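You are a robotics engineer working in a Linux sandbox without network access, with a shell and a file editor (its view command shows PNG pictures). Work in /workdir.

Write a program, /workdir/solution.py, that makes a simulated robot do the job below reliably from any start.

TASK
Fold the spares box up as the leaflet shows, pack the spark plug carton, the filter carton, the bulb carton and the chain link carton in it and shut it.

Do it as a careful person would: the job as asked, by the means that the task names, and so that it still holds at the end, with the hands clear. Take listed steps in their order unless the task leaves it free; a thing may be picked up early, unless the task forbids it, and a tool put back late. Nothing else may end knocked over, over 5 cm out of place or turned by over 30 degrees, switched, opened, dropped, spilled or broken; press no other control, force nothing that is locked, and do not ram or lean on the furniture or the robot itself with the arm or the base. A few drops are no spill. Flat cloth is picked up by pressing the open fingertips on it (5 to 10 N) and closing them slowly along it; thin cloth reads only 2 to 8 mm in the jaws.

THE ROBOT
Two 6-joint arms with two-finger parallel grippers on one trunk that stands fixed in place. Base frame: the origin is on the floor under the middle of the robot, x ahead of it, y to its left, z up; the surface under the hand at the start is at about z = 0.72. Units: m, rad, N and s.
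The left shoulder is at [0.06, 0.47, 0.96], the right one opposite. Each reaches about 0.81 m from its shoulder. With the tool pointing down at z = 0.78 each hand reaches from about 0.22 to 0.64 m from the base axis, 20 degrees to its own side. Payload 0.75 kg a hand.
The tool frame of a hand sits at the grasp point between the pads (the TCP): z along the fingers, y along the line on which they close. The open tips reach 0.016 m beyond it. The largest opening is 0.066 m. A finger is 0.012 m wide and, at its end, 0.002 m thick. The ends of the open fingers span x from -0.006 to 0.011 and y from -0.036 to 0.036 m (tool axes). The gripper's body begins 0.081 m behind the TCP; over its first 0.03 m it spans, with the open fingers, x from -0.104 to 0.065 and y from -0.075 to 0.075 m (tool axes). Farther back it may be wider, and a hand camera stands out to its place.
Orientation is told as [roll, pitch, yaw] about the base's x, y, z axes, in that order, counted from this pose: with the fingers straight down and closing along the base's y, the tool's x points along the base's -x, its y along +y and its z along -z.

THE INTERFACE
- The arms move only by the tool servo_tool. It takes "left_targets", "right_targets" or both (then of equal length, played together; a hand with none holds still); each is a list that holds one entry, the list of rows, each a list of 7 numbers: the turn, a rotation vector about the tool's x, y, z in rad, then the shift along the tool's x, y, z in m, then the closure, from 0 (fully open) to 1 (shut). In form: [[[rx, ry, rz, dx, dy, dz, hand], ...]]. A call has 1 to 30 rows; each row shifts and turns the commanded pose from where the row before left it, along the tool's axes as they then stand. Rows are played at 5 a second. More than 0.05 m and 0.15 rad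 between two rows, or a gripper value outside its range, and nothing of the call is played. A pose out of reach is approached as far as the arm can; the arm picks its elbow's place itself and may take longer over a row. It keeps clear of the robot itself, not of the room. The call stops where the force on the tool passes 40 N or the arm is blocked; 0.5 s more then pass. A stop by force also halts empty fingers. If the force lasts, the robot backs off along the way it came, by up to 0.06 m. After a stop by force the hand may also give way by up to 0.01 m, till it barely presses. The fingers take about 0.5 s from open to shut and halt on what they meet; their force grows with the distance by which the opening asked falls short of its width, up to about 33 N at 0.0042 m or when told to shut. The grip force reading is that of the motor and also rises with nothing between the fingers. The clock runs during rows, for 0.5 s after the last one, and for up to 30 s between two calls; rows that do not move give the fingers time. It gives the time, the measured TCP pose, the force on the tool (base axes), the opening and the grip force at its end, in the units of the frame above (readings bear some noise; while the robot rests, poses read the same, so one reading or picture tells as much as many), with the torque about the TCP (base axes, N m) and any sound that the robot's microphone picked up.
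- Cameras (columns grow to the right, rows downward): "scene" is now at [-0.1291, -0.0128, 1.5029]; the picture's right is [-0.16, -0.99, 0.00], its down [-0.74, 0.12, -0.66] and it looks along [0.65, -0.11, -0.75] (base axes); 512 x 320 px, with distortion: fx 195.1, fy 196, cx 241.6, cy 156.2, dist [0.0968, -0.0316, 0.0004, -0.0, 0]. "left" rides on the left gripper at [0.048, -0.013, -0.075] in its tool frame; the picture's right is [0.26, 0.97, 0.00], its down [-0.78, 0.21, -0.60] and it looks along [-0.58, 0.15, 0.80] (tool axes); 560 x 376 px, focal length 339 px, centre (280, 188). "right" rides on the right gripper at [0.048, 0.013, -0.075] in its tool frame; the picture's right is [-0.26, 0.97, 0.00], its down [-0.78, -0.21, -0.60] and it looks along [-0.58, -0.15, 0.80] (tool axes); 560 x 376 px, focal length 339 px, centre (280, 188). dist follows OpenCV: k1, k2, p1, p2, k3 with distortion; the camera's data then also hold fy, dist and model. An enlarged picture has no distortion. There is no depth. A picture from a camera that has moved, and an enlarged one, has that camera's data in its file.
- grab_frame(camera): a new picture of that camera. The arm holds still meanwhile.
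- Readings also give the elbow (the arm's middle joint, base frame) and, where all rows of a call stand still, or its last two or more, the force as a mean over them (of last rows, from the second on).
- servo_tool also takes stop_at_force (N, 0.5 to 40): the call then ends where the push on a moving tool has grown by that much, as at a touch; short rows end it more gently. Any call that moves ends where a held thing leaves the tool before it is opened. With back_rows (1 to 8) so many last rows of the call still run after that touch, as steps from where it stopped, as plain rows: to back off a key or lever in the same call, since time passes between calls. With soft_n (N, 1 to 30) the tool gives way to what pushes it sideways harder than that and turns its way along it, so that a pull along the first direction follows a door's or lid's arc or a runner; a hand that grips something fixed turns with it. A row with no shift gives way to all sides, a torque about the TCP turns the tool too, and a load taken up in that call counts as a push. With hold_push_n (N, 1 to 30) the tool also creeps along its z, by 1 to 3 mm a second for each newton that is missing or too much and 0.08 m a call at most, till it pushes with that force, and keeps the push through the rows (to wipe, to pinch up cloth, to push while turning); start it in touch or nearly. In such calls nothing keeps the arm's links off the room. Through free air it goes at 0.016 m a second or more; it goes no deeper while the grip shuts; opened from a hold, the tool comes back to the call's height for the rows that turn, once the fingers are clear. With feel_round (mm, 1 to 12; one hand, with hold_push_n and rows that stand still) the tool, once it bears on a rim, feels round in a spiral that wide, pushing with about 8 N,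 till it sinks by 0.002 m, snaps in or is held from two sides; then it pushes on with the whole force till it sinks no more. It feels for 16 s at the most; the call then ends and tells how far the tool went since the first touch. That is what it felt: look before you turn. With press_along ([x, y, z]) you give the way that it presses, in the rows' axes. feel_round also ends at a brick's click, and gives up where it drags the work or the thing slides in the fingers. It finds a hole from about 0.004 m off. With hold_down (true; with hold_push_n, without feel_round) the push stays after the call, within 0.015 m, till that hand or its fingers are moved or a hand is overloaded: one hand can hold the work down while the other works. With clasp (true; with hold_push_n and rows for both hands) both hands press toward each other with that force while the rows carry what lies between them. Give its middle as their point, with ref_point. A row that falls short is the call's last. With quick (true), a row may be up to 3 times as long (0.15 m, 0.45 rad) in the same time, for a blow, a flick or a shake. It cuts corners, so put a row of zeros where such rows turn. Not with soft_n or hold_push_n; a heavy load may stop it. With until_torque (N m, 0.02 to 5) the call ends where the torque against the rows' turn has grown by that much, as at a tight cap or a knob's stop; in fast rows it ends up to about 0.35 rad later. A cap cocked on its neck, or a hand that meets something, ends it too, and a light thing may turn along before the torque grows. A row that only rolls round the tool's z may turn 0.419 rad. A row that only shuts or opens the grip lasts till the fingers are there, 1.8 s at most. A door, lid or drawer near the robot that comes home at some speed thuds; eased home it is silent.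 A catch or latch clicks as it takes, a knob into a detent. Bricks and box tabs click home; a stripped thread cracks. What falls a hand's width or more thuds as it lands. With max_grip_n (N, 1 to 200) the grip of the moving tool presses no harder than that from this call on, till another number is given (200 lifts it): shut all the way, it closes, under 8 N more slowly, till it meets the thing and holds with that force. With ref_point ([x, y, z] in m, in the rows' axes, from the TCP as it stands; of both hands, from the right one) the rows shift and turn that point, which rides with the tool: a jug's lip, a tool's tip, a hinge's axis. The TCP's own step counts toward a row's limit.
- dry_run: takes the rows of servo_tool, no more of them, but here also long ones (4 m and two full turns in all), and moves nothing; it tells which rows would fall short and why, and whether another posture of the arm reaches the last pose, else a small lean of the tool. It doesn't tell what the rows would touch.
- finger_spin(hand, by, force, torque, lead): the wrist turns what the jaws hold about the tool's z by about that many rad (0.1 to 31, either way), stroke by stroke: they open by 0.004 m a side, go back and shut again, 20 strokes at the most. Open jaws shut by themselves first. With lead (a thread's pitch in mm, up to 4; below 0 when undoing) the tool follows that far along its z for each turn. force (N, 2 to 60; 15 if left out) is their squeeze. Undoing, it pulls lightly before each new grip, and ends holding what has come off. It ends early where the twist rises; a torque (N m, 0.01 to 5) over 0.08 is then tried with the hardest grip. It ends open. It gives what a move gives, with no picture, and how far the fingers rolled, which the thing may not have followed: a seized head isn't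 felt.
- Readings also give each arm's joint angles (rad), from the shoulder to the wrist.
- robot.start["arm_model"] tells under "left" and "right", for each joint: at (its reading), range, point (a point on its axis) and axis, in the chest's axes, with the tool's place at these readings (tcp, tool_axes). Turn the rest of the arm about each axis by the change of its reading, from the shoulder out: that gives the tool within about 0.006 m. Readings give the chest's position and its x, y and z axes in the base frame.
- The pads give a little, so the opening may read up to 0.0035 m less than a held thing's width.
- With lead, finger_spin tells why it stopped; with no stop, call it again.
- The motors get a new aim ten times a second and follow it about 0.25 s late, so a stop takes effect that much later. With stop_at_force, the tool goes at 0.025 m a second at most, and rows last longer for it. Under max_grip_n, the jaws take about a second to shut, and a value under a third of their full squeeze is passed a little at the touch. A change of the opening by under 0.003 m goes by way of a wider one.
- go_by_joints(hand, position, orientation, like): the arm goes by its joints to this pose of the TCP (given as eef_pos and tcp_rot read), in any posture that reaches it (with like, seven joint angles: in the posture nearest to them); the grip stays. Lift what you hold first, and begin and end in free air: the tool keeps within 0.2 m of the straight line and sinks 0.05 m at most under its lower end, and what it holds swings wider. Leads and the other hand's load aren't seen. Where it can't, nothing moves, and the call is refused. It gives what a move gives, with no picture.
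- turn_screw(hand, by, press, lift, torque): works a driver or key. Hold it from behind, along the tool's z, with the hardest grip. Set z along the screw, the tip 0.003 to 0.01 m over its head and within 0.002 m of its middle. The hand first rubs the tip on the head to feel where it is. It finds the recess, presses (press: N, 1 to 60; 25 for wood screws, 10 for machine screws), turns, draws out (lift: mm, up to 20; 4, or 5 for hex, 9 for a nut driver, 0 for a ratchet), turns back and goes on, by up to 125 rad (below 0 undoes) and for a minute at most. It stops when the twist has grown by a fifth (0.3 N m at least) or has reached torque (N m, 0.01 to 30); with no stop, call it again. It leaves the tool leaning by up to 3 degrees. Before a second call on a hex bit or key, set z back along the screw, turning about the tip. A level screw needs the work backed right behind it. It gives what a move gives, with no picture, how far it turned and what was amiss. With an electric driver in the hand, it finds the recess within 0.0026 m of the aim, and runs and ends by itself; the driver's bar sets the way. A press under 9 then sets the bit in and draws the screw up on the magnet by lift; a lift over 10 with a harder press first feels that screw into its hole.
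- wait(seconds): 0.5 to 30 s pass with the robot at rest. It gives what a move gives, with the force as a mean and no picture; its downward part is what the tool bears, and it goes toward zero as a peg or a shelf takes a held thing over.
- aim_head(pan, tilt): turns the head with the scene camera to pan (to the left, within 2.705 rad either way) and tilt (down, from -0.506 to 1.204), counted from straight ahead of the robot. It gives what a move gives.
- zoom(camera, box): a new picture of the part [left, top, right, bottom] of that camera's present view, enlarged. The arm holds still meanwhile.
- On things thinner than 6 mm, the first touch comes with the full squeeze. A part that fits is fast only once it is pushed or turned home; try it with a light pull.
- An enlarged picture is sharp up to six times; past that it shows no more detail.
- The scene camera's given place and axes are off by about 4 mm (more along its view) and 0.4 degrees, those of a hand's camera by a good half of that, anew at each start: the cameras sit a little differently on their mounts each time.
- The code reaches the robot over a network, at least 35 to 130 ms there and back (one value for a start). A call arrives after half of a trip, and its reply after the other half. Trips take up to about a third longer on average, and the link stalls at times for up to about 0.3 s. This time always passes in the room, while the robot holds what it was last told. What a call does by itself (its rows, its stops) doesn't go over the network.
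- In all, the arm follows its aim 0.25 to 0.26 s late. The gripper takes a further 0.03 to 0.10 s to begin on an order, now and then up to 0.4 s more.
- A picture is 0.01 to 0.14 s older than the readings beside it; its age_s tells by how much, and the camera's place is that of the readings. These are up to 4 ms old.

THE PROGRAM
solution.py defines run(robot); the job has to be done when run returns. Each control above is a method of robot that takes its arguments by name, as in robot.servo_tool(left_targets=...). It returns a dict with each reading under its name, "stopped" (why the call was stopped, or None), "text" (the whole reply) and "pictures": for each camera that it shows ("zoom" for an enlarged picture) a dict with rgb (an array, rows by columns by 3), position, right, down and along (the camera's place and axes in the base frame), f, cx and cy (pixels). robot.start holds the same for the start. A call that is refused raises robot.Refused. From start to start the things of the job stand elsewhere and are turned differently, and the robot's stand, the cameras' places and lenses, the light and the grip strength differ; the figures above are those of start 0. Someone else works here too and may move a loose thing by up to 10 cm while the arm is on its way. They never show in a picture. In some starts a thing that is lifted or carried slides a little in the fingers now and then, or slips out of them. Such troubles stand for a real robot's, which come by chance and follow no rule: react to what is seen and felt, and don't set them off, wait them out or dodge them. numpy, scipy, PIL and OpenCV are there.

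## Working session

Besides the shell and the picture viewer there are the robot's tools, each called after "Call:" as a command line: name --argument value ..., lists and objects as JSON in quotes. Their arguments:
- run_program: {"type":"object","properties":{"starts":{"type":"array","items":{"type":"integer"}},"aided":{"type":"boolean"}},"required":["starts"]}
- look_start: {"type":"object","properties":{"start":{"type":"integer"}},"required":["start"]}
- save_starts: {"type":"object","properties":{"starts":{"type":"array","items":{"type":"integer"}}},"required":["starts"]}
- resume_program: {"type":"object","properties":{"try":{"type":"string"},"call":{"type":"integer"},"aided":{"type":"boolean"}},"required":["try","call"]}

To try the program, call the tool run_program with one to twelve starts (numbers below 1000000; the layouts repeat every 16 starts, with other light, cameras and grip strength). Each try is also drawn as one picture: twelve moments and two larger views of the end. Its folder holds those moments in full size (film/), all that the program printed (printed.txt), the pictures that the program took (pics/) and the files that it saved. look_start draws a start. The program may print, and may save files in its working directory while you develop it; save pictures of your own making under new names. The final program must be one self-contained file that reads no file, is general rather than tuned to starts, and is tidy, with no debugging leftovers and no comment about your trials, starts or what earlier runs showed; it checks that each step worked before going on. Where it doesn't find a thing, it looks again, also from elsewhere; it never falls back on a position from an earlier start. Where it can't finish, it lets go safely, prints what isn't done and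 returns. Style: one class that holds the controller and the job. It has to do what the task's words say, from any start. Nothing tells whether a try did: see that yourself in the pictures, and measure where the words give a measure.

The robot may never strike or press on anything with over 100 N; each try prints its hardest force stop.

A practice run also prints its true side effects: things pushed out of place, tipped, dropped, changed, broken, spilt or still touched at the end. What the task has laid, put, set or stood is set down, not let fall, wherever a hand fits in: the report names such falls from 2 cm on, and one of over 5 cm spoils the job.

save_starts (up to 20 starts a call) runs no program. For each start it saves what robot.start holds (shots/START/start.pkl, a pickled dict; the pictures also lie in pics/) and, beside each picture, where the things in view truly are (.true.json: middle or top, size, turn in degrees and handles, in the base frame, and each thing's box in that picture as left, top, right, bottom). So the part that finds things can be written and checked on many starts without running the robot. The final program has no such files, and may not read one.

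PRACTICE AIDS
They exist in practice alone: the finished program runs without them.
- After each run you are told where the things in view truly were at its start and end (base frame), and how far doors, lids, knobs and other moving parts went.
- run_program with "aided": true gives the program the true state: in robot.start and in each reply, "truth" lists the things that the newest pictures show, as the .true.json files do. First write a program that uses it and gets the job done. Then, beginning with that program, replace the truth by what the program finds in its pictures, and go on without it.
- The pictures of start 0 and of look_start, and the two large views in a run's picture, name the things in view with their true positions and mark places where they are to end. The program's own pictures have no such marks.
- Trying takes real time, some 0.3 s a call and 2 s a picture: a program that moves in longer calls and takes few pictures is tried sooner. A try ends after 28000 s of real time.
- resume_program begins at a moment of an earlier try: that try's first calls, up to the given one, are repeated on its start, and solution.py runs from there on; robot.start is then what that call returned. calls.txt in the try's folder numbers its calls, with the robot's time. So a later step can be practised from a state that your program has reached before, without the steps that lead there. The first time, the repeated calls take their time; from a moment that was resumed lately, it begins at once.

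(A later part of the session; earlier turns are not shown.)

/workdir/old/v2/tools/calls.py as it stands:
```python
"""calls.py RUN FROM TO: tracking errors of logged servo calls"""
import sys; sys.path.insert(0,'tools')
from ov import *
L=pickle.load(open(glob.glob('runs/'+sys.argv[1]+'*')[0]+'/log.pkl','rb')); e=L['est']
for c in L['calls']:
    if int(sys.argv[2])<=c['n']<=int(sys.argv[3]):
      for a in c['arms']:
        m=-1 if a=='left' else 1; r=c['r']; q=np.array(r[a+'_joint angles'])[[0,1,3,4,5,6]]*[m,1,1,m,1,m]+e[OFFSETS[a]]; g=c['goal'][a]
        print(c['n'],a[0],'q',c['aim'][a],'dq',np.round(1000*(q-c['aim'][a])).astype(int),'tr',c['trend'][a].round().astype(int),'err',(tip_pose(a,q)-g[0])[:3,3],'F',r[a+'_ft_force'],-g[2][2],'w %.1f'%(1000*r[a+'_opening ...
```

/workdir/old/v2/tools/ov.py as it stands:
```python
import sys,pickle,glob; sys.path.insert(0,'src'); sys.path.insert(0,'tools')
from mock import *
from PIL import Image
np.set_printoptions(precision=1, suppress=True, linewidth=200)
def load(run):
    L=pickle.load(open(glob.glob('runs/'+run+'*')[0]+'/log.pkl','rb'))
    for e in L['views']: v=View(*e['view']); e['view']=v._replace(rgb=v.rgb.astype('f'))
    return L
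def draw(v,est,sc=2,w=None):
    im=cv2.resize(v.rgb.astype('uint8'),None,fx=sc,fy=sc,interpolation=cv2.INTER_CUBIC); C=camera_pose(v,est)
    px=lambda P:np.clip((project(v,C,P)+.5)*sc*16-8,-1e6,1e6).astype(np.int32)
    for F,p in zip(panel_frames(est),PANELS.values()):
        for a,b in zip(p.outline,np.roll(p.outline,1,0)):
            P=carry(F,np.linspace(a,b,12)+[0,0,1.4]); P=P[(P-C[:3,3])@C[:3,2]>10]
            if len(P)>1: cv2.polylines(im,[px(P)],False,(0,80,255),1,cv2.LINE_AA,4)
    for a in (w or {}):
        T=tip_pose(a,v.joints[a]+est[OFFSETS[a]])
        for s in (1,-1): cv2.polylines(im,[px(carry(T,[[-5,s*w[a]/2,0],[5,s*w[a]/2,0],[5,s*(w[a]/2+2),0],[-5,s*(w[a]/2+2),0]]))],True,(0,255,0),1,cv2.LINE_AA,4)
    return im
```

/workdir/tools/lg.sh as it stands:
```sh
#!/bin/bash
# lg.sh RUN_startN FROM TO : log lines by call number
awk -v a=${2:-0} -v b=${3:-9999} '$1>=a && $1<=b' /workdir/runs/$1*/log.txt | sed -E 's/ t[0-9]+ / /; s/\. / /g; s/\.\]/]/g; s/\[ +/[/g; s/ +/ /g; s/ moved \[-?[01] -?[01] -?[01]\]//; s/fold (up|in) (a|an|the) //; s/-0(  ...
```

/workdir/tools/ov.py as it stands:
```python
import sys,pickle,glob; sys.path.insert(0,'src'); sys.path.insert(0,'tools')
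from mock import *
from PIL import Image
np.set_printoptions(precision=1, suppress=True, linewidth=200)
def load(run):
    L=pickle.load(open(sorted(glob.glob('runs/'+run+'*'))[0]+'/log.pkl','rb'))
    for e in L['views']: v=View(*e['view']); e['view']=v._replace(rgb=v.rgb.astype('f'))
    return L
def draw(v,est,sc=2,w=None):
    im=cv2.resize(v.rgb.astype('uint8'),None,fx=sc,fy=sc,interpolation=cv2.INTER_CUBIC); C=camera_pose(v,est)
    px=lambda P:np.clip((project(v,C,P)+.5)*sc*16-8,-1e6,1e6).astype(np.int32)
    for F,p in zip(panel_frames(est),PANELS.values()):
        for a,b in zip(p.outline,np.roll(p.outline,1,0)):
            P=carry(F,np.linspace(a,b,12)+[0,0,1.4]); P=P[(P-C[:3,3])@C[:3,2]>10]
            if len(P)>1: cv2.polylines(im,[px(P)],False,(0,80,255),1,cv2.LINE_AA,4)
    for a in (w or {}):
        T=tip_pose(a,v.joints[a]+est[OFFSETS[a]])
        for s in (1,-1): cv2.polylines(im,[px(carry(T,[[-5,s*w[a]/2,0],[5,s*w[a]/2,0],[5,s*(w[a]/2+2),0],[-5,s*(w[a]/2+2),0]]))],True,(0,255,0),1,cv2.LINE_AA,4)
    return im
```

```bash
cd /workdir && cat src/f_job.py src/g_pack.py
```

```text
    # ---- The job ----

    def angle(self, name):
        return self.estimate[HINGE[name]]

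    def front_is_shut(self):
        return self.angle('front') > 80 and self.angle('rim') + self.angle('inner') > 165

    def survey(self):
        """Find everything, and learn from the flat blank where the hands and cameras truly are."""
        for arm in ARMS:
            self.swing(arm, pose(HOME[arm], hand_axes(90)))
        for extra in range(4):
            self.find_blank()
            self.find_room()
            frame, views = box_frame(self.estimate), [self.box_view()]
            for arm, spot in (('left', [0, -70, 0]), ('right', [0, 30, 0])):
                goals = [goal for distance in (200, 280) for goal in self.outlooks(arm, carry(frame, spot), distance, (0, 25))
                         if goal.pose[2, 3] > BENCH_Z + 130]
                for goal in self.spread_out(arm, goals or self.outlooks(arm, carry(frame, spot), 380, (15, 30)), 5 + extra):
                    self.travel(arm, goal)
                    views.append(self.hand_view(arm))
                self.go_home(arm)
            if self.box_stays() and self.calibrate(views + [self.box_view()]):
                self.find_room()
                return self.find_cartons()
        raise Trouble('the cameras do not agree on where the box is')

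    def spread_out(self, arm, goals, count):
        """Some of the goals, with postures as unlike each other as can be."""
        if len(goals) <= count:
            return goals
        q = solve_arm(arm, np.array([goal.pose for goal in goals]))
        chosen = [q[:, 5].argmin()]
        while len(chosen) < count:
            chosen.append(np.linalg.norm((q[:, None] - q[chosen]) * [3, 2, 1, 1, 1.5, 0.6], axis=2).min(1).argmax())
        return [goals[k] for k in sorted(chosen, key=lambda k: q[k, 5])]

    def go_home(self, arm):
        self.travel(arm, Goal(pose(HOME[arm], hand_axes(90))))

    def glance(self, arm, point, distance, like):
        """A hand's picture of a point, from a posture near some joint angles: a list of one view, or of none."""
        goals = self.outlooks(arm, point, distance, (0, 15, 28))
        if not goals:
            return []
        self.travel(arm, min(goals, key=lambda goal: np.linalg.norm(solve_arm(arm, goal.pose) - like)))
        return [self.hand_view(arm)]

    def seek_carton(self, name):
        """Look along the bench with the hands' cameras for a carton that the scene camera does not show."""
        for arm, spots in (('left', (150, 350, -50)), ('right', (-100, -300, 80))):
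            for along in spots:
                views = self.glance(arm, carry(self.bench, [along, 60, 0]), 260, self.aim[arm])
                carton = self.fit_in_box(name, views) or self.fit_carton(name, views, self.bench, BENCH + 60)
                if carton:
                    break
            self.go_home(arm)
            if carton:
                return carton
        raise Trouble(f'the {name} carton is not to be seen')

    def fit_in_box(self, name, views):
        return self.fit_carton(name, views, box_frame(self.estimate), (170, 135), (CARD, CARD + 21))

    def find_cartons(self, box_views=()):
        """Find each carton, in the box or else on the bench."""
        views = [self.scene_view(carry(self.bench, [150, 60, 0]), 900)]
        for name in CARTONS:
            self.cartons[name] = (self.fit_in_box(name, box_views) or self.fit_carton(name, views, self.bench, BENCH + 60)
                                  or self.seek_carton(name))

    def look(self, focus=(0, 0, 20), other=None, doubtful=()):
        """Measure the box with the scene camera and the right hand's; from elsewhere too if it is not seen well."""
        used = []

        def merit(goal):
            turned = np.abs(solve_arm('right', goal.pose) - self.aim['right']).max()
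            unlike = min([np.linalg.norm((goal.pose - earlier)[:3, 3]) for earlier in used], default=0)
            return min(unit(goal.pose[:2, 3] - point[:2]) @ beyond, 0.4) - 0.15 * turned + unlike / 100

        for _ in range(4):
            point = carry(box_frame(self.estimate), focus)
            beyond = unit(point[:2] - 1000 * np.array(self.scene['position'][:2]))
            goals = self.outlooks('right', point, 280, (0, 12)) or self.outlooks('right', point, 330, (15, 30))
            goal = max(goals, key=merit, default=Goal(pose(HOME['right'], hand_axes(90))))
            self.travel('right', goal)
            used.append(goal.pose)
            views, guess = [self.box_view(focus), self.hand_view('right')], self.estimate
            if self.measure(views, guess if other is None else other, doubtful) < GOOD_FIT:
                self.estimate, doubtful = np.r_[self.estimate[PLACE], guess[3:]], list(FOLDS)
            elif np.linalg.norm(carry(box_frame(self.estimate), focus) - point) < 60:
                return views
        raise Trouble('the box is not to be seen well')

    def perform(self, strokes):
        """Do strokes on the box. Returns whether all went as planned; if not, the hands have let go."""
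        frame, flips = box_frame(self.estimate), {}
        for arm, goals in by_arm(strokes).items():
            flips[arm] = self.ease(arm, goals, frame[None], self.inside())[0].argmax()
            if not self.travel(arm, placed(frame, goals, flips[arm])[0]):
                self.rise(arm)
                return False
        if not self.box_stays():
            return False
        for stroke in strokes:
            arm = stroke.arm
            good = self.go(arm, *placed(frame, stroke.goals, flips[arm]), speed=stroke.speed, rest=stroke.rest)
            if stroke.retreat and (not good or (self.tip(arm) - self.goal[arm].pose)[2, 3] > 10):
                self.go(arm, *placed(frame, stroke.retreat, flips[arm]), speed=80)
                good = False
            if not good or stroke.width and not stroke.width[0] < self.opening(arm) < stroke.width[1]:
                for arm in flips:
                    self.rise(arm)
                return False
            time.sleep(stroke.hold)
        return True

    def work(self, strokes, expected, focus=(0, 0, 20), doubtful=()):
        """Do strokes that should leave the box as expected, and see what they did."""
        before = self.estimate
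        done = self.perform(strokes)
        inside = self.inside()
        self.estimate, other = (expected, before) if done else (before, expected)
        if 'left' in by_arm(strokes):
            self.go_home('left')
        self.look(focus, other, doubtful)
        shift = box_frame(self.estimate) @ np.linalg.inv(box_frame(before))
        for name in inside:
            self.cartons[name] = self.cartons[name]._replace(frame=shift @ self.cartons[name].frame)

    def make_room(self, stages):
        """Move the box to where the next of the coming tasks can be done."""
        flat = max(self.angle(('side', side)) for side in (1, -1)) <= 55
        for target in self.stations(stages, np.zeros(1) if flat else np.arange(-180, 180, 9.0))[:400]:
            strokes = self.haul(target)
            if strokes:
                return self.work(strokes, np.r_[target, self.estimate[3:]])
        raise Trouble(f'there is no room to {stages[0][0].name}')

    def far_side_first(self):
        return sorted((1, -1), key=lambda side: -side * cos(self.estimate[2]))

    def side_tasks(self, side):
        name = ('side', side)
        angle, tries = self.angle(name), self.tries[name]
        if angle < 15:
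            strokes = self.pry_side(side, (-2.2, -1.3, -3, -0.5)[tries % 4])
            yield [Task('raise a side', [strokes], {name: 23}, (70 * side, 0, 10), [(140 * side, 86, 0)])]
        if angle < 75 - tries and max(self.angle((ear, side)) for ear in EARS) < 30:
            yield [Task('fold up a side', [self.bend_flap(name, max(angle, 20), 138, 0)], {name: 81}, (50 * side, 0, 20))]

    def tray_tasks(self):
        angle, sides = self.angle, self.far_side_first()
        for side in sorted(sides, key=lambda side: angle(('side', side)) < 15):
            yield from self.side_tasks(side)
        yield [Task('fold in an ear', [self.fold_ear(side, end)], {(ear, side): 85}, (40 * side, 35 * end, 20), [(110 * side, 80 * end, 0)])
               for side in sides for ear, end in EARS.items() if angle((ear, side)) < 68]
        front, walls = angle('front'), {side: angle(('side', side)) if angle(('back ear', side)) > 30 else 78 for side in sides}
        if front < 30:
            ways = [self.crease_front(side, wall, max(angle(('back ear', side)), 68)) for side, wall in walls.items()
                    if wall >= min(70, max(walls.values()))]
            front = 46
            yield [Task('raise the front wall', ways, {'front': front}, (0, -70, 30), [(0, -170, 0)], True)]
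        yield [Task('fold the inner wall over', [self.roll_front(front, angle('rim') + angle('inner'))], SHUT_FRONT, (0, -50, 30))]

    def lid_tasks(self):
        angle, back = self.angle, self.angle('back')
        flat_flaps = min(angle(name) for name in (('wing', 1), ('wing', -1), 'tuck')) < 15
        if flat_flaps and (back < 5 or self.clicks < 2 and self.tries['back'] < 2):
            back = 11
            strokes = self.crease_back(42 + 3 * self.tries['back'], 7)
            yield [Task('crease the back wall', [strokes], {'back': back}, (0, 110, 10), LID_RESTS)]
        for side in self.far_side_first():
            name, focus = ('wing', side), (40 * side, 160, 20)
            if angle(name) < 55:
                yield [Task('raise a wing', [self.bend_flap(name, angle(name), 122, back)], {name: 71}, focus, LID_RESTS)]
            if angle(name) < 94 - self.tries[name]:
                yield [Task('fold in a wing', [self.flatten_wing(side, back)], {name: 98}, focus, LID_RESTS)]
        if angle('tuck') < 58:
            strokes = self.bend_flap('tuck', angle('tuck'), 114 + 3 * self.tries['tuck'], back)
            yield [Task('fold up the tuck', [strokes], {'tuck': 66}, (0, 200, 20), LID_RESTS)]
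        if back < 28:
            yield [Task('raise the back wall', [self.crease_back(88, 5)], {'back': 37, 'lid': 3}, (0, 90, 50), LID_RESTS, True)]

    def folding_tasks(self):
        """What is left of the folding, as stages in the leaflet's order; within a stage the order is free."""
        return [stage for stage in [*([] if self.front_is_shut() else self.tray_tasks()), *self.lid_tasks()] if stage]

    @staticmethod
    def packing_tasks(names):
        """These stand for the packing when room is sought: the left hand must reach each carton's place."""
        return [Task(f'pack the {name} carton',
                     [[Stroke([touch(np.array([*CARTONS[name][2], 13]), hand_axes(0, -90, lean), 36)], arm='left')]
                      for lean in (15, 25)], {}, (0, 0, 20)) for name in names]

    def shutting_task(self):
        slope = min(self.angle('back') + 0.7 * self.angle('lid'), 55) if self.angle('back') >= 28 else 42
        return Task('shut the lid', [self.shut_lid(slope, max(self.angle('tuck'), 58))],
                    {'back': 89, 'lid': 90, 'tuck': 89}, (0, 0, 50))

    def attempt(self, stages):
        """Do a task of the first stage if there is room for one here, else move the box."""
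        here = self.estimate[None, PLACE]
        tasks = [task for task in stages[0] if self.room_for(task, here)[0] > 0]
        if not tasks:
            return self.make_room(stages)
        task = min(tasks, key=lambda task: self.room_for(task, here)[0])
        strokes = max(task.ways, key=lambda way: self.ease_of(way, here)[0])
        self.tries.update(list(task.outcome))
        self.work(strokes, folded(self.estimate, task.outcome), task.focus, task.outcome)

    def fold_box(self):
        for _ in range(50):
            stages = self.folding_tasks()
            if not stages:
                return
            self.attempt(stages + [self.packing_tasks(CARTONS), [self.shutting_task()]])
        raise Trouble(f'could not {stages[0][0].name}')

    def is_packed(self, name):
        """Whether a carton lies flat in the box, clear of the wings, the tuck and the places still to be filled."""
        carton, frame = self.cartons[name], box_frame(self.estimate)
        outline = seen_from(frame, carry(carton.frame, carton.size * grid(*[np.linspace(-0.5, 0.5, 7)] * 2, [1])))
        if block_gap(outline, [-73, -46, 0], [73, 68, 37]).max() > 0:
            return False
        return all(block_gap(outline[:, :2] - slot, -half, half).min() > 2 for other, (size, _, slot) in CARTONS.items()
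                   for half in [np.array(size[1::-1]) / 2] if other not in self.inside())

    def finger_room(self, arm, name, goals):
        """How much room a hand has for goals at a carton, as they are and flipped."""
        rooms = self.ease(arm, goals, np.eye(4)[None], CARTONS)[0]
        for flip in np.flatnonzero(rooms > 0):
            cloud = hand_cloud(placed(np.eye(4), goals, flip)[-1])
            x, y, z = seen_from(box_frame(self.estimate), cloud).T
            outside = np.maximum(np.abs(x) - 86.6, np.abs(y) - 67.5)
            walls = np.maximum(outside * np.sign(outside[0]) - 2, z - 51)
            rooms[flip] = min(rooms[flip], 9 + 3 * min(walls.min(), self.clearance(cloud, [name]), z.min() + 1))
        return rooms

    def carrying(self, name, arms=ARMS):
        """The best arm and goals for taking a carton and for putting it in its place, and its width in the jaws."""
        carton, best = self.cartons[name], (-np.inf, None)
        slot = box_frame(self.estimate) @ shifted(*CARTONS[name][2], CARD + 0.5)

        def down_to(tip, opening):
            return [Goal(shifted(0, 0, 72) @ tip, opening), Goal(tip, opening)]

        for arm, crosswise, pitch, share in product(arms, (0, 1), (-32, -25, -15, 0, 15, 25, 32), (-1, 0, 1)):
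            length, width = carton.size[[crosswise, 1 - crosswise]]
            if width > 46:
                continue
            point = [share * min(length / 2 - 10, 22), 0, max(carton.size[2] - 11, 8)]
            frame = carton.frame @ pose([0, 0, 0], about([0, 0, 1], 90 * crosswise))
            takes = [(down_to(frame @ pose(point, about([1, 0, 0], roll) @ hand_axes(90, 0, pitch)), width + slack),
                      0.5 * abs(roll) + 0.2 * (20 - slack)) for roll in (0, -11, 11, -22, 22) for slack in (20, 10)]
            puts = [(down_to(slot @ pose([aside, 0, 0], about([0, 0, 1], yaw)) @ pose(point, hand_axes(90, 0, pitch)), width + 6),
                     abs(aside)) for yaw in (90, -90) for aside in (0, -3, 3)]
            for flip, ends in enumerate(zip(*[self.easiest(arm, name, options) for options in (takes, puts)])):
                merit = sum(end[0] for end in ends) - 0.1 * abs(pitch) - 3 * abs(share) - 2 * crosswise
                if merit > best[0]:
                    best = merit, (arm, *[placed(np.eye(4), end[1], flip) for end in ends], width)
        return best[1]

    def easiest(self, arm, name, options):
        """Of options, each of goals and a cost: the best one's merit and goals, as they are and flipped."""
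        rooms = np.array([self.finger_room(arm, name, goals) for goals, _ in options])
        merits = np.where(rooms > 0, np.minimum(rooms, 20) - [[cost] for _, cost in options], -np.inf)
        return [(merit.max(), options[merit.argmax()][0]) for merit in merits.T]

    def close_look(self, arm, name):
        """Find a carton again with the hand that is to take it, and return the way to carry it, if there is one."""
        for _ in range(3):
            way, before = self.carrying(name, [arm]), self.cartons[name].frame
            base = before[2, 3] - BENCH_Z
            views = self.glance(arm, carry(before, [0, 0, 15]), 125, solve_arm(arm, way[1][0].pose)) if way else []
            if way and not views and self.travel(arm, Goal(way[1][0].pose)):
                views = [self.hand_view(arm)]
            carton = self.fit_carton(name, views, before, (300, 300), {min(base, CARD), base})
            if not carton:
                return None
            self.cartons[name] = carton
            if np.linalg.norm((carton.frame - before)[:3, 3]) < 12:
                break
        return self.carrying(name, [arm])

    def fetch(self, arm, name):
        """Take a carton and set it in the box; if the box is no longer there, set it back."""
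        way = self.close_look(arm, name)
        if not way:
            return
        _, take, put, width = way

        def bring(move, goal, **options):
            return move(arm, goal._replace(opening=0), **options) and abs(self.opening(arm) - width) < 6

        if not (self.travel(arm, take[0]) and self.go(arm, take[1], speed=90) and bring(self.go, take[1], rest=4)):
            self.rise(arm, max(width, self.opening(arm)) + 8)
            return
        if not (bring(self.go, take[0], speed=90) and bring(self.travel, put[0]) and self.box_stays()):
            put = take
        if self.opening(arm) > 10 and (put is not take or bring(self.travel, put[0])):
            bring(self.go, put[1], speed=70, rest=1)
        self.go(arm, self.goal[arm]._replace(opening=put[1].opening), rest=2)
        self.go(arm, put[0], speed=90)

    def pack(self):
        """Go on until a look shows all cartons lying in the box, and the box stands where it can be shut."""
        for _ in range(18):
            self.go_home('left')
            views = self.look()
            self.go_home('right')
            self.find_cartons(views)
            left_out = [name for name in CARTONS if not self.is_packed(name)]
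            if not left_out and self.room_for(self.shutting_task(), self.estimate[None, PLACE])[0] > 0:
                return
            left_out.sort(key=lambda name: (self.tries[name], np.linalg.norm(self.cartons[name].frame[:2, 3] - self.estimate[:2])))
            for name in left_out:
                way = self.carrying(name)
                if way:
                    self.tries[name] += 1
                    self.fetch(way[0], name)
                    break
            else:
                self.make_room([stage for stage in (self.packing_tasks(left_out), [self.shutting_task()]) if stage])
        raise Trouble(f'not in the box: {", ".join(left_out)}' if left_out else 'there is no room to shut the lid')

    def is_shut(self):
        """Whether the lid lies level and hides the cartons. Its print is as red as the bulb's carton."""
        views = [self.box_view(), self.hand_view('right')]
        return (self.angle('back') > 82 and self.angle('back') + self.angle('lid') > 175
                and not any(self.fit_in_box(name, views) for name in CARTONS if name != 'bulb'))

    def shut(self):
        for _ in range(6):
            self.attempt([[self.shutting_task()]])
            if self.is_shut():
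                return
        raise Trouble('the lid does not stay shut')

    def run(self):
        steps = [('finding the things', self.survey), ('folding the box', self.fold_box),
                 ('packing the cartons', self.pack), ('shutting the box', self.shut)]
        try:
            while steps:
                steps[0][1]()
                del steps[0]
            print('The box is folded, packed and shut.')
        except (Trouble, self.robot.Refused) as trouble:
            print(f'Not done: {", ".join(name for name, _ in steps)} ({trouble}).')
        for arm in ARMS:
            with suppress(self.robot.Refused):
                if self.tip(arm)[2, 3] < BENCH_Z + 100:
                    self.rise(arm)
                self.go_home(arm)
```

```bash
cd /workdir && cat src/dev.py; for s in 35 46; do echo == $s; tools/lg.sh 060_start$s 380 500 170; done
```

```text
import pickle,traceback
np.set_printoptions(precision=1, suppress=True, linewidth=200)
SN={1:'right ',-1:'left '}
TN={n:'spares box '+({'front':'front wall','rim':'wall top','inner':'inner wall','back':'back wall','lid':'lid','tuck':'lid flap'}[n] if isinstance(n,str) else SN[n[1]]+n[0].replace('wing','lid wing')) for n in HINGE}
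def short(n): return n[:3] if isinstance(n,str) else ''.join(w[0] for w in n[0].split())+'+-'[n[1]<0]
class Spy:
    def __init__(s, robot): s.r=robot; s.start=robot.start; s.Refused=robot.Refused; s.truth={}; s.new={}; s.when={}; s.n=0; s.note(robot.start)
    def note(s,r):
        if r.get('pictures'): s.new={t['name']:t for t in r.get('truth',[])}; s.truth.update(s.new); s.when.update(dict.fromkeys(s.new,s.n))
    def __getattr__(s,k):
        def f(**a):
            r=getattr(s.r,k)(**a); s.n+=1; s.note(r); return r
        return f
class Dev(BoxPacker):
    MAXFAIL=5; TRUE=False; PEEK=(); loud=False
    def __init__(s, robot):
        s.calls=[]; s.views=[]; s.looks=[]; s.marks={}; s.tag=''; s.mock=type(robot).__name__=='Mock'; s.lines=[]; s.ws=[]; s.fails=[]
        super().__init__(Spy(robot))
    def say(s,*a,show=False):
        l='%d t%.0f '%(s.robot.n,s.reply['t'])+' '.join(map(str,a)); s.lines.append(l)
        if show or s.mock: print(l)
    def servo(s,arm,rows):
        super().servo(arm,rows); r=s.reply
        s.calls.append(dict(tag=s.tag,n=s.robot.n,arms=[arm],r={k:v for k,v in r.items() if k not in('pictures','truth')},sent=dict(s.sent),aim=dict(s.aim),trend=dict(s.trend),goal={k:tuple(g) for k,g in s.goal.items()}))
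        snd=[l for l in r['text'].split('\n') if 'heard' in l]
        if snd: s.say('   SOUND',snd,show='click' not in snd[0])
        if r['stopped']: s.say('   STOP',r['stopped'][11:60])
    def go(s,arm,*g,**k):
        n=s.robot.n; ok=super().go(arm,*g,**k)
        if n==s.robot.n: s.say('UNREACHABLE Error',s.tag,arm,g[-1].pose[:3,3],k,show=True)
        if k.get('rest',0)>=3 or k.get('speed')==60: s.ws.append(round(s.opening(arm),1))
        if s.loud and not s.mock: s.show(arm)
        if s.tag in s.PEEK and k.get('speed')!=240 and not s.mock:
            s.scene_view(carry(box_frame(s.estimate),[0,0,50]),380); t=s.true(s.robot.n); s.say('   peek',seen_from(box_frame(s.estimate),np.r_[t[:2],0])[:2],s.angles(np.where(abs(t-s.estimate[:17])>2.5,t,0)))
        return ok
    def show(s,a):
        B=box_frame(s.estimate)[:3,:3]; g=s.goal[a]; T=s.tip(a)
        s.say('   ',a[0],'err',B.T@(T-g.pose)[:3,3],'rot',np.degrees(B.T@g.pose[:3,:3]@step_between(g.pose,T)[0]),'F',B.T@s.reply[a+'_ft_force'],'w %.1f g %.0f'%(s.opening(a),s.reply[a+'_gripper_force']))
    def view(s,camera,picture):
        v=super().view(camera,picture)
        s.views.append(dict(tag=s.tag,n=s.robot.n,view=tuple(v._replace(rgb=v.rgb.astype('uint8'))),truth=s.robot.new,est=s.estimate.copy(),w={a:s.opening(a) for a in ARMS})); return v
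    def true(s,since):
        e=np.full(17,np.nan); T={k:t for k,t in s.robot.truth.items() if s.robot.when[k]>=since}; b=T.get('spares box')
        if b: e[:3]=np.r_[1000*np.array(b['centre'][:2]),b['yaw']]+getattr(s,'t0',0); e[2]=(e[2]-s.estimate[2]+180)%360-180+s.estimate[2]
        for n,i in HINGE.items(): e[i]=T.get(TN[n],{'now':np.nan})['now']
        return e
    def angles(s,e): return ' '.join('%s%.0f'%(short(n),e[i]) for n,i in HINGE.items() if abs(e[i])>.5)
    def match_blank(s,*a):
        r=super().match_blank(*a)
        if a[2]>100: s.say('blank %.2f'%r[0],r[1])
        return r
    def calibrate(s,V):
        if s.mock: return True
        ok=super().calibrate(V); s.t0=0; s.t0=np.nan_to_num(s.estimate[:3]-s.true(0)[:3])
        s.say('cal',ok,s.t0,'%.2f %.2f'%(np.percentile(s.misfits,75),max(s.misfits)),show=True); return ok
    def pack(s):
        s.say('folded, clicks',s.clicks,show=True); s.tag='pack'; super().pack()
    def measure(s,views,other,hinges):
        if s.mock: s.say(s.tag,s.estimate[:3]); return 999
        prior=s.estimate.copy(); t=s.true(s.robot.n-len(views)+1); q=super().measure(views,other,hinges)
        s.looks.append(dict(tag=s.tag,n=s.robot.n,views=list(range(len(s.views)-len(views),len(s.views))),prior=prior,other=other,true=t,hinges=list(hinges),got=s.estimate.copy()))
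        d=np.nan_to_num(s.estimate[:17]-t); d[5]+=d[4]; d[4]=0; e=np.where(np.isnan(t),s.estimate[:17],t); gross=abs(d[:3]).max()>7 or abs(d[3:]).max()>20 and e[7]<80
        s.say(s.tag,s.ws,e[:3].round(),'moved',(e-prior[:17])[:3].round(),s.angles(np.where(abs(e-getattr(s,'last',e*0)[:17])>2.5,e,0)),'| q%.0f'%q,d[:3].round(),s.angles(np.where(abs(d)>5,d,0)),show=gross); s.ws=[]; s.last=e
        if s.TRUE and gross: s.estimate[:17]=e
        s.mark(); return q
    def box_stays(s):
        ok=super().box_stays()
        if not ok: s.say('BOX MOVED',s.true(s.robot.n)[:3]-s.estimate[:3],show=True)
        return ok
    def attempt(s,stages):
        s.tag=stages[0][0].name
        if max(s.tries.values(),default=0)>7: raise Trouble('dev loop')
        return super().attempt(stages)
    def make_room(s,stages):
        s.tag='move'; return super().make_room(stages)
    def perform(s,strokes):
        ok=super().perform(strokes)
        if not ok:
            s.say('FAILED',s.tag,s.ws,show=s.tag!='raise a side'); s.fails.append(s.tag)
            if s.fails.count(s.tag)>=s.MAXFAIL: s.look(); raise Trouble('dev stop')
        return ok
    def fetch(s,arm,name):
        s.tag=name; s.mark(); s.fails.append(name)
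        if s.fails.count(name)>s.MAXFAIL: raise Trouble('dev stop')
        return super().fetch(arm,name)
    def fit_carton(s,name,*a):
        c=super().fit_carton(name,*a); t=s.robot.truth.get(name+' carton')
        if c and t and s.robot.when[name+' carton']>=s.robot.n-2:
            e=carry(c.frame,[0,0,c.size[2]/2])-1000*np.array(t['centre'])-np.r_[s.t0[:2],0]; y=(bearing(c.frame[:,0])-t['yaw']+90)%180-90
            if abs(e).max()>9 or abs(y)>12 or name==s.tag: s.say('   ',name,'err',e,'%.0f'%y,c.size,'in box',seen_from(box_frame(s.estimate),c.frame[:3,3]))
        return c
    def mark(s):
        d={k:v for k,v in vars(s).items() if k not in('robot','reply','calls','views','marks','looks','lines','mock','fails','PEEK','loud','MAXFAIL','TRUE')}; d['goal']={k:tuple(g) for k,g in s.goal.items()}; d['cartons']={k:tuple(g) for k,g in s.cartons.items()}
        d['scene']=dict(s.scene,rgb=np.zeros((320,512,0))); s.marks[s.robot.n]=pickle.dumps((d,s.robot.truth,s.robot.when,s.robot.n,{k:v for k,v in s.reply.items() if k not in('pictures','truth')}))
    def restore(s,b):
        d,s.robot.truth,s.robot.when,s.robot.n,s.reply=pickle.loads(b); d['goal']={k:Goal(*g) for k,g in d['goal'].items()}; d['cartons']={k:Carton(*g) for k,g in d['cartons'].items()}; [d.pop(k,0) for k in ('PEEK','loud')]; vars(s).update(d)
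    def save(s):
        pickle.dump(dict(marks=s.marks,calls=s.calls,views=s.views,looks=s.looks,est=s.estimate),open('log.pkl','wb')); open('log.txt','w').write('\n'.join(s.lines)+'\n')
def run(robot):
    x=Dev(robot)
    if STATE: x.restore(__import__('base64').b64decode(STATE))
    try: experiment(x)
    except Trouble as e: x.say('Trouble',e,show=True)
    except Exception: x.say(traceback.format_exc()[-700:],show=True)
    finally: x.save()
== 35
395 shut the lid [65.9, 53.8, 32.1, 36.5, 60.1, 59.8] [345 -108 180] moved [2 9 2] bac49 lid44 | q779 [1 2 0] 
404 STOP row 6 (right hand): the force on the tool passed 
409 FAILED shut the lid [65.9]
414 shut the lid [65.9] [350 -101 178] moved [4 5 -2] | q776 [1 1 0] 
423 STOP row 6 (right hand): the force on the tool passed 
428 FAILED shut the lid [65.9]
433 shut the lid [65.9] [360 -91 178] moved [9 9 0] | q756 [1 1 0] 
442 STOP row 6 (right hand): the force on the tool passed 
447 FAILED shut the lid [65.7]
452 shut the lid [65.7] [371 -79 177] moved [10 11 -1] | q781 [0 1 0] 
461 STOP row 6 (right hand): the force on the tool passed 
466 FAILED shut the lid [65.7]
471 shut the lid [65.7] [380 -64 177] moved [9 14 0] | q709 [0 1 0] 
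485 FAILED shut the lid [65.9]
488 shut the lid [65.9] [386 -47 176] moved [6 16 -1] be+95 | q635 [-1 2 -1] tuc6 w--11
== 46
383 filter [32.7] [346 -53 191] | q709 [0 0 0] 
386 filter err [-0.5 -2 -0.2] 1 [60 32 22] in box [-36.9 -3.7 2.8]
398 FAILED shut the lid [64.2]
402 shut the lid [64.2] [348 -60 191] moved [2 -7 0] bac44 lid17 | q734 [-1 0 -1] 
416 FAILED shut the lid [63.7]
420 shut the lid [63.7] [350 -66 190] moved [3 -6 0] | q758 [0 0 0] 
434 FAILED shut the lid [63.7]
438 shut the lid [63.7] [353 -73 189] moved [3 -7 0] | q758 [-1 0 0] tuc6
452 FAILED shut the lid [63.9]
456 shut the lid [63.9] [356 -80 189] moved [4 -7 0] | q769 [-1 0 -1] lid-6 tuc5
470 FAILED shut the lid [64.2]
473 shut the lid [64.2] [358 -87 188] moved [3 -7 0] bac49 | q751 [-1 1 -1] 
```

```bash
cd /workdir && cat tools/calls.py tools/show.py; python tools/calls.py 060_start35 372 410; python tools/calls.py 060_start46 386 400
```

```text
"""calls.py RUN FROM TO"""
import sys; sys.path.insert(0,'tools')
from ov import *
L=pickle.load(open(sorted(glob.glob('runs/'+sys.argv[1]+'*'))[0]+'/log.pkl','rb'))
for c in L['calls']:
    if int(sys.argv[2])<=c['n']<=int(sys.argv[3]):
        ks=[k for k in L['marks'] if k<c['n']]; est=pickle.loads(L['marks'][max(ks)])[0]['estimate'] if ks else L['views'][0]['est']
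        class R: start=c['r']
        b=BoxPacker(R); b.estimate=est; B=box_frame(est)
        for a in c['arms']:
            T=b.tip(a); g=Goal(*c['goal'][a]); print(c['n'],'t%.1f'%c['r']['t'],a[0],'tip',seen_from(B,T[:3,3]),'err',B[:3,:3].T@(T-g.pose)[:3,3],'F',B[:3,:3].T@c['r'][a+'_ft_force'],'M',np.round(B[:3,:3].T@c['r'][a+'_moment']*10,1),'w %.1f/%.0f g %.0f'%(b.opening(a),g.opening,c['r'][a+'_gripper_force']),(c['r']['stopped'] or '')[:60])
"""show.py FROM TO [cols] [scale] [run] : montage of logged views with call numbers FROM..TO (or a comma list as FROM, TO=0)"""
import sys,pickle,glob; sys.path.insert(0,'src')
from lib import *
from PIL import Image
a=sys.argv[1:]+[None]*3; R=sorted(glob.glob('runs/'+a[4]+'*'))[0] if a[4] else sorted(glob.glob('runs/*'))[-1]; cols=int(a[2] or 3); sc=float(a[3] or .8)
L=pickle.load(open(R+'/log.pkl','rb'))['views']
pick=[int(k) for k in a[0].split(',')] if a[1]=='0' else range(int(a[0]),int(a[1])+1)
W,H=int(512*sc),int(320*sc); out=[]
for e in L:
    if e['n'] in pick:
        im=cv2.resize(e['view'][1],(W,H),interpolation=cv2.INTER_AREA if sc<1 else cv2.INTER_CUBIC); t='%d %s'%(e['n'],e['tag'])
        cv2.putText(im,t,(3,14),0,.5,(0,0,0),3); cv2.putText(im,t,(3,14),0,.5,(255,255,0),1); out.append(im)
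out+=[0*out[0]]*(-len(out)%cols)
Image.fromarray(np.vstack([np.hstack(out[i:i+cols]) for i in range(0,len(out),cols)])).save('tmp/m.png'); print(R)
374 t1151.7 r tip [-17.2 394.9 310.2] err [-0.3 -0.3  2.2] F [-0.7 -0.9  2.8] M [-0.6 -0.3 -0.7] w 65.9/66 g 0 
375 t1153.5 r tip [ -3.6 464.8 301.3] err [1.  1.4 1.3] F [ 4.2 -2.  -2.9] M [ 0.  -0.6 -0.3] w 65.9/66 g 0 
377 t1157.4 l tip [  1.9 -97.9 112.8] err [ 1.9 -1.3  1.4] F [ 4.4 -4.8  2.2] M [-0.1 -0.6 -0.1] w 0.0/0 g 17 
378 t1160.6 r tip [ -0.5 310.5 114.2] err [-0.5  0.2  0.9] F [-2.6 -0.4  2.1] M [-0.8 -0.8  0.4] w 65.9/66 g 0 
380 t1163.5 l tip [  0.6 -78.6  28.5] err [ 0.6 -2.   2.1] F [ 5.  -5.4  3.5] M [ 0.1 -0.3 -0.8] w 0.0/0 g 17 
381 t1165.3 r tip [  0.1 236.2  56. ] err [0.1 1.7 0.9] F [-2.2  0.7  2.2] M [-0.4 -0.7  0.4] w 65.9/66 g 0 
382 t1168.6 r tip [  2.1  78.5 113.9] err [2.1 2.6 0.3] F [3.4 3.5 2.8] M [-0.5 -0.5  0.7] w 65.9/66 g 0 
383 t1170.4 r tip [-1.6 51.6 59.3] err [-1.6  1.3  3.6] F [4.  2.9 5.8] M [-1.7  0.4 -0.1] w 65.9/66 g 0 
384 t1176.9 l tip [ -0.9 -63.6 156.5] err [-0.9 -1.3  2.5] F [ 4.6 -8.4  0.4] M [-0.   0.5  0.3] w 25.8/26 g 0 
385 t1181.2 l tip [  1.  -36.6 131.7] err [ 1. -0. -1.] F [-6.2 11.4 -1. ] M [-1.3 -0.4  0.3] w 53.8/54 g 0 
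386 t1182.6 l tip [ -2.1 -34.1 105.2] err [-2.1 -3.   3.8] F [ 3.8 -8.8  3.2] M [-2.1 -0.5 -0.4] w 32.1/32 g 1 
387 t1184.2 l tip [ -2.  -42.9  63. ] err [-2.  -1.7  0.6] F [-5.4  6.1 -0.6] M [-1.3 -0.6 -0.4] w 36.5/36 g 1 
388 t1186.1 l tip [ -1.9 -54.7  69.1] err [-1.9  9.  24.4] F [ 2.2 -0.5 17.7] M [ 3.9 -1.4 -0.9] w 60.1/60 g 1 
389 t1197.9 r tip [  0.8 109.  177.4] err [0.8 0.7 2.7] F [ 0.7 -1.2 -2.7] M [ 0.3  0.8 -0.4] w 65.9/66 g 0 
390 t1199.8 l tip [ -1.1 -45.6 107.1] err [-1.1 -2.5  2.5] F [  6.2 -11.8   0.2] M [ 0.7  0.2 -0.7] w 59.8/60 g 0 
391 t1205.9 l tip [ -64.8 -338.7  248.3] err [0.5 1.4 2. ] F [-7.8  4.9  2. ] M [-0.6 -1.1 -0.6] w 65.7/66 g 0 
392 t1210.3 l tip [  30.3 -515.4  284.9] err [-0.7  0.6  4.9] F [-4.8  1.9  2. ] M [ 0.3  0.7 -0.6] w 65.7/66 g 0 
393 t1215.6 r tip [-64.9 131.5 291.2] err [0.8 0.4 2.2] F [ 6.5  4.7 -3.1] M [-0.4 -0.  -0.5] w 65.9/66 g 0 
398 t1230.4 l tip [  2.1 -97.7 111.6] err [ 2.1 -1.1  0.2] F [ 4.4 -4.1  2. ] M [-0.2 -0.5 -0.1] w 0.0/0 g 17 
399 t1235.5 r tip [ -1.7 255.3 178.8] err [-1.7  1.2  2.4] F [-4.8  0.1 -2.5] M [-0.1  0.6  1.4] w 65.9/66 g 0 
401 t1238.3 l tip [  1.6 -78.3  28.7] err [ 1.6 -1.7  2.3] F [ 4.3 -4.6  3.4] M [ 0.3 -0.1 -0.7] w 0.0/0 g 17 
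402 t1240.1 r tip [  0.6 204.   97.6] err [0.6 3.1 0.6] F [-1.3  1.1  1.7] M [-0.4 -0.7  0.2] w 65.9/66 g 0 
403 t1242.7 r tip [  0.4  78.4 114. ] err [0.4 2.5 0.4] F [3.8 2.6 2.5] M [-0.4  0.1  1. ] w 65.9/66 g 0 
404 t1244.6 r tip [-17.6  49.4  94.2] err [-17.6  -0.9  38.5] F [-2.  -0.6  0. ] M [1.  0.1 0. ] w 65.9/66 g 0 stopped in row 6 (right hand): the force on the tool passed 
405 t1249.9 r tip [  2.  254.  176.9] err [ 2.  -0.1  0.5] F [ 1.  -0.6 -3.9] M [ 0.5  0.9 -0.5] w 65.9/66 g 0 
406 t1251.1 l tip [ -9.8 -83.8  31.8] err [-9.8 -7.2  3.4] F [-4.  3. -5.] M [0.1 0.5 0.7] w 19.9/20 g 0 
407 t1252.8 l tip [ -7.  -96.9 133.7] err [-7.  -6.2  3.1] F [-3.6  4.2 -4.3] M [ 0.3  0.8 -0.1] w 19.9/20 g 0 
408 t1254.0 r tip [  0.8 254.2 179.9] err [0.8 0.1 1.4] F [ 0.8 -1.1 -3.7] M [-0.1  0.9 -0.4] w 65.9/66 g 0 
409 t1255.8 r tip [  1.2 269.5 279.9] err [ 1.2 -1.   2.1] F [ 0.4 -0.6 -4.2] M [-0.2  1.  -0.9] w 65.9/66 g 0 
410 t1259.0 l tip [  16.3 -509.4  290.1] err [-2.7 -4.  10.1] F [-5.2  0.7  1. ] M [ 0.6  0.6 -0.3] w 65.9/66 g 0 
387 t1248.7 l tip [  2.6 -99.  111.5] err [ 2.6 -2.4  0.1] F [-0.6  0.7  2.4] M [-0.1 -0.3 -0.6] w 0.0/0 g 26 
388 t1251.9 r tip [ -0.4 308.2 118.9] err [-0.4  0.4  1.8] F [-0.5  1.9  2.6] M [-0.3 -1.   0.4] w 65.5/66 g 0 
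390 t1255.0 l tip [  2.4 -77.7  25.9] err [ 2.4 -1.1 -0.5] F [ 2.1 -3.7  2.3] M [-0.4  0.8 -0.7] w 0.0/0 g 26 
391 t1256.7 r tip [  3.2 231.8  59.4] err [ 3.2 -1.2  1.7] F [-1.   0.7  3.2] M [-0.5 -1.1  0.7] w 65.5/66 g 0 
392 t1260.1 r tip [  0.8  77.6 114.5] err [0.8 1.7 0.9] F [4.  2.5 3.1] M [-0.7  0.4  1.5] w 65.5/66 g 0 
393 t1261.9 r tip [-3.7 49.6 71.1] err [-3.7 -0.6 15.4] F [10.2 12.  23.1] M [ 3.  -4.4  1.3] w 64.2/66 g 0 
394 t1267.7 r tip [  0.6 305.6 118. ] err [ 0.6 -2.2  0.8] F [ 0.5 -0.3 -4.2] M [ 0.6  1.3 -0.5] w 65.5/66 g 0 
395 t1268.8 l tip [  1.  -77.3  28.1] err [ 1.  -0.7 -0.3] F [-2.1  2.8 -3.5] M [ 0.6 -0.2 -0.5] w 20.0/20 g 0 
396 t1270.6 l tip [  1.3 -91.7 128.6] err [ 1.3 -1.  -1.9] F [-1.1  3.  -3.9] M [-0.3  0.7  0.2] w 20.0/20 g 0 
397 t1271.8 r tip [ -0.7 306.7 120.4] err [-0.7 -1.1  1.3] F [-0.8  0.1 -3.5] M [ 0.5  1.3 -0.5] w 65.5/66 g 0 
398 t1273.5 r tip [  0.3 322.4 220.9] err [ 0.3 -1.8  2.3] F [-0.3  0.5 -2.8] M [ 0.1  1.1 -0.5] w 65.5/66 g 0 
399 t1277.4 l tip [ -65.  -447.6  285.1] err [1.7 1.2 5.1] F [-0.  -0.1 -2.5] M [ 0.3  0.4 -0.5] w 66.0/66 g 0 
400 t1283.0 r tip [-32.8 140.3 290.1] err [ 2.8 -1.9  1.2] F [ 6.9  3.5 -2.3] M [-0.1 -0.4 -0.8] w 65.5/66 g 0 
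```

```bash
cd /workdir && for s in 33 38 42 44; do echo == $s; tools/lg.sh 060_start$s 0 9999 170 | grep -E "shut|STOP|FAIL"; done; ls runs/060_start35 runs/060_start35/film
```

```text
== 33
113 STOP row 22 (right hand): the held thing left the tool
208 FAILED raise a wing [6.2, 10.1]
452 shut the lid [66.0, 53.8, 32.4, 35.4, 59.8, 59.6] [350 -114 173] moved [8 6 -1] bac87 lid94 tuc86 be+89 be-89 | q819 [-1 0 1] tuc-19 w+-13
== 38
82 FAILED raise a side [33.8]
421 shut the lid [66.0, 53.8, 31.7, 38.5, 60.3, 60.1] [311 -119 -176] moved [0 4 1] bac87 lid93 tuc87 be+89 be-89 | q797 [0 0 0] tuc-13 be+-5 w+10 be--5 w--10
== 42
54 FAILED raise a side [36.7]
101 FAILED raise a side [35.5]
442 FAILED shut the lid [64.7]
447 shut the lid [64.7] [363 -106 178] moved [1 -6 0] bac44 lid17 | q788 [0 1 0] 
461 FAILED shut the lid [63.4]
465 shut the lid [63.4] [367 -111 177] moved [4 -6 -1] | q839 [0 0 0] 
479 FAILED shut the lid [64.5]
483 shut the lid [64.5] [368 -117 177] moved [1 -6 0] | q828 [0 0 1] 
497 FAILED shut the lid [64.5]
501 shut the lid [64.5] [370 -123 177] moved [2 -6 -1] | q845 [-1 0 0] 
522 shut the lid [65.9, 54.2, 31.7, 38.6, 59.6, 59.6] [371 -114 177] moved [2 9 0] bac87 lid93 tuc87 be+89 be-89 | q803 [-1 -1 1] tuc-18 be+-5 w+14 be--5 w--8
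== 44
53 STOP row 3 (right hand): the force on the tool passed 
55 FAILED raise a side [39.0]
94 FAILED raise a side [35.5]
141 STOP row 22 (right hand): the held thing left the tool
214 FAILED raise a wing [0.0]
480 FAILED shut the lid [65.9, 53.8, 32.6, 35.8]
486 shut the lid [65.9, 53.8, 32.6, 35.8] [345 -77 180] moved [-1 30 2] bac50 lid40 | q653 [2 2 0] 
495 STOP row 6 (right hand): the force on the tool passed 
500 FAILED shut the lid [65.9]
505 shut the lid [65.9] [354 -74 181] moved [7 1 1] | q784 [2 -1 0] 
515 STOP row 6 (right hand): the force on the tool passed 
520 FAILED shut the lid [65.9]
526 shut the lid [65.9] [366 -70 181] moved [10 5 0] | q769 [2 -1 1] 
537 STOP row 6 (right hand): the force on the tool passed 
542 FAILED shut the lid [65.9]
549 shut the lid [65.9] [376 -64 181] moved [8 7 -1] | q724 [2 0 0] 
565 FAILED shut the lid [66.2]
570 shut the lid [66.2] [385 -55 180] moved [7 9 -1] | q739 [1 -1 1] 
runs/060_start35:
calls.txt
film
film.png
log.pkl
log.txt
pics
printed.txt
solution.py

runs/060_start35/film:
00_0s.png
01_38s.png
02_87s.png
03_126s.png
04_201s.png
05_302s.png
06_485s.png
07_703s.png
08_930s.png
09_1092s.png
10_1284s.png
11_1465s.png
```

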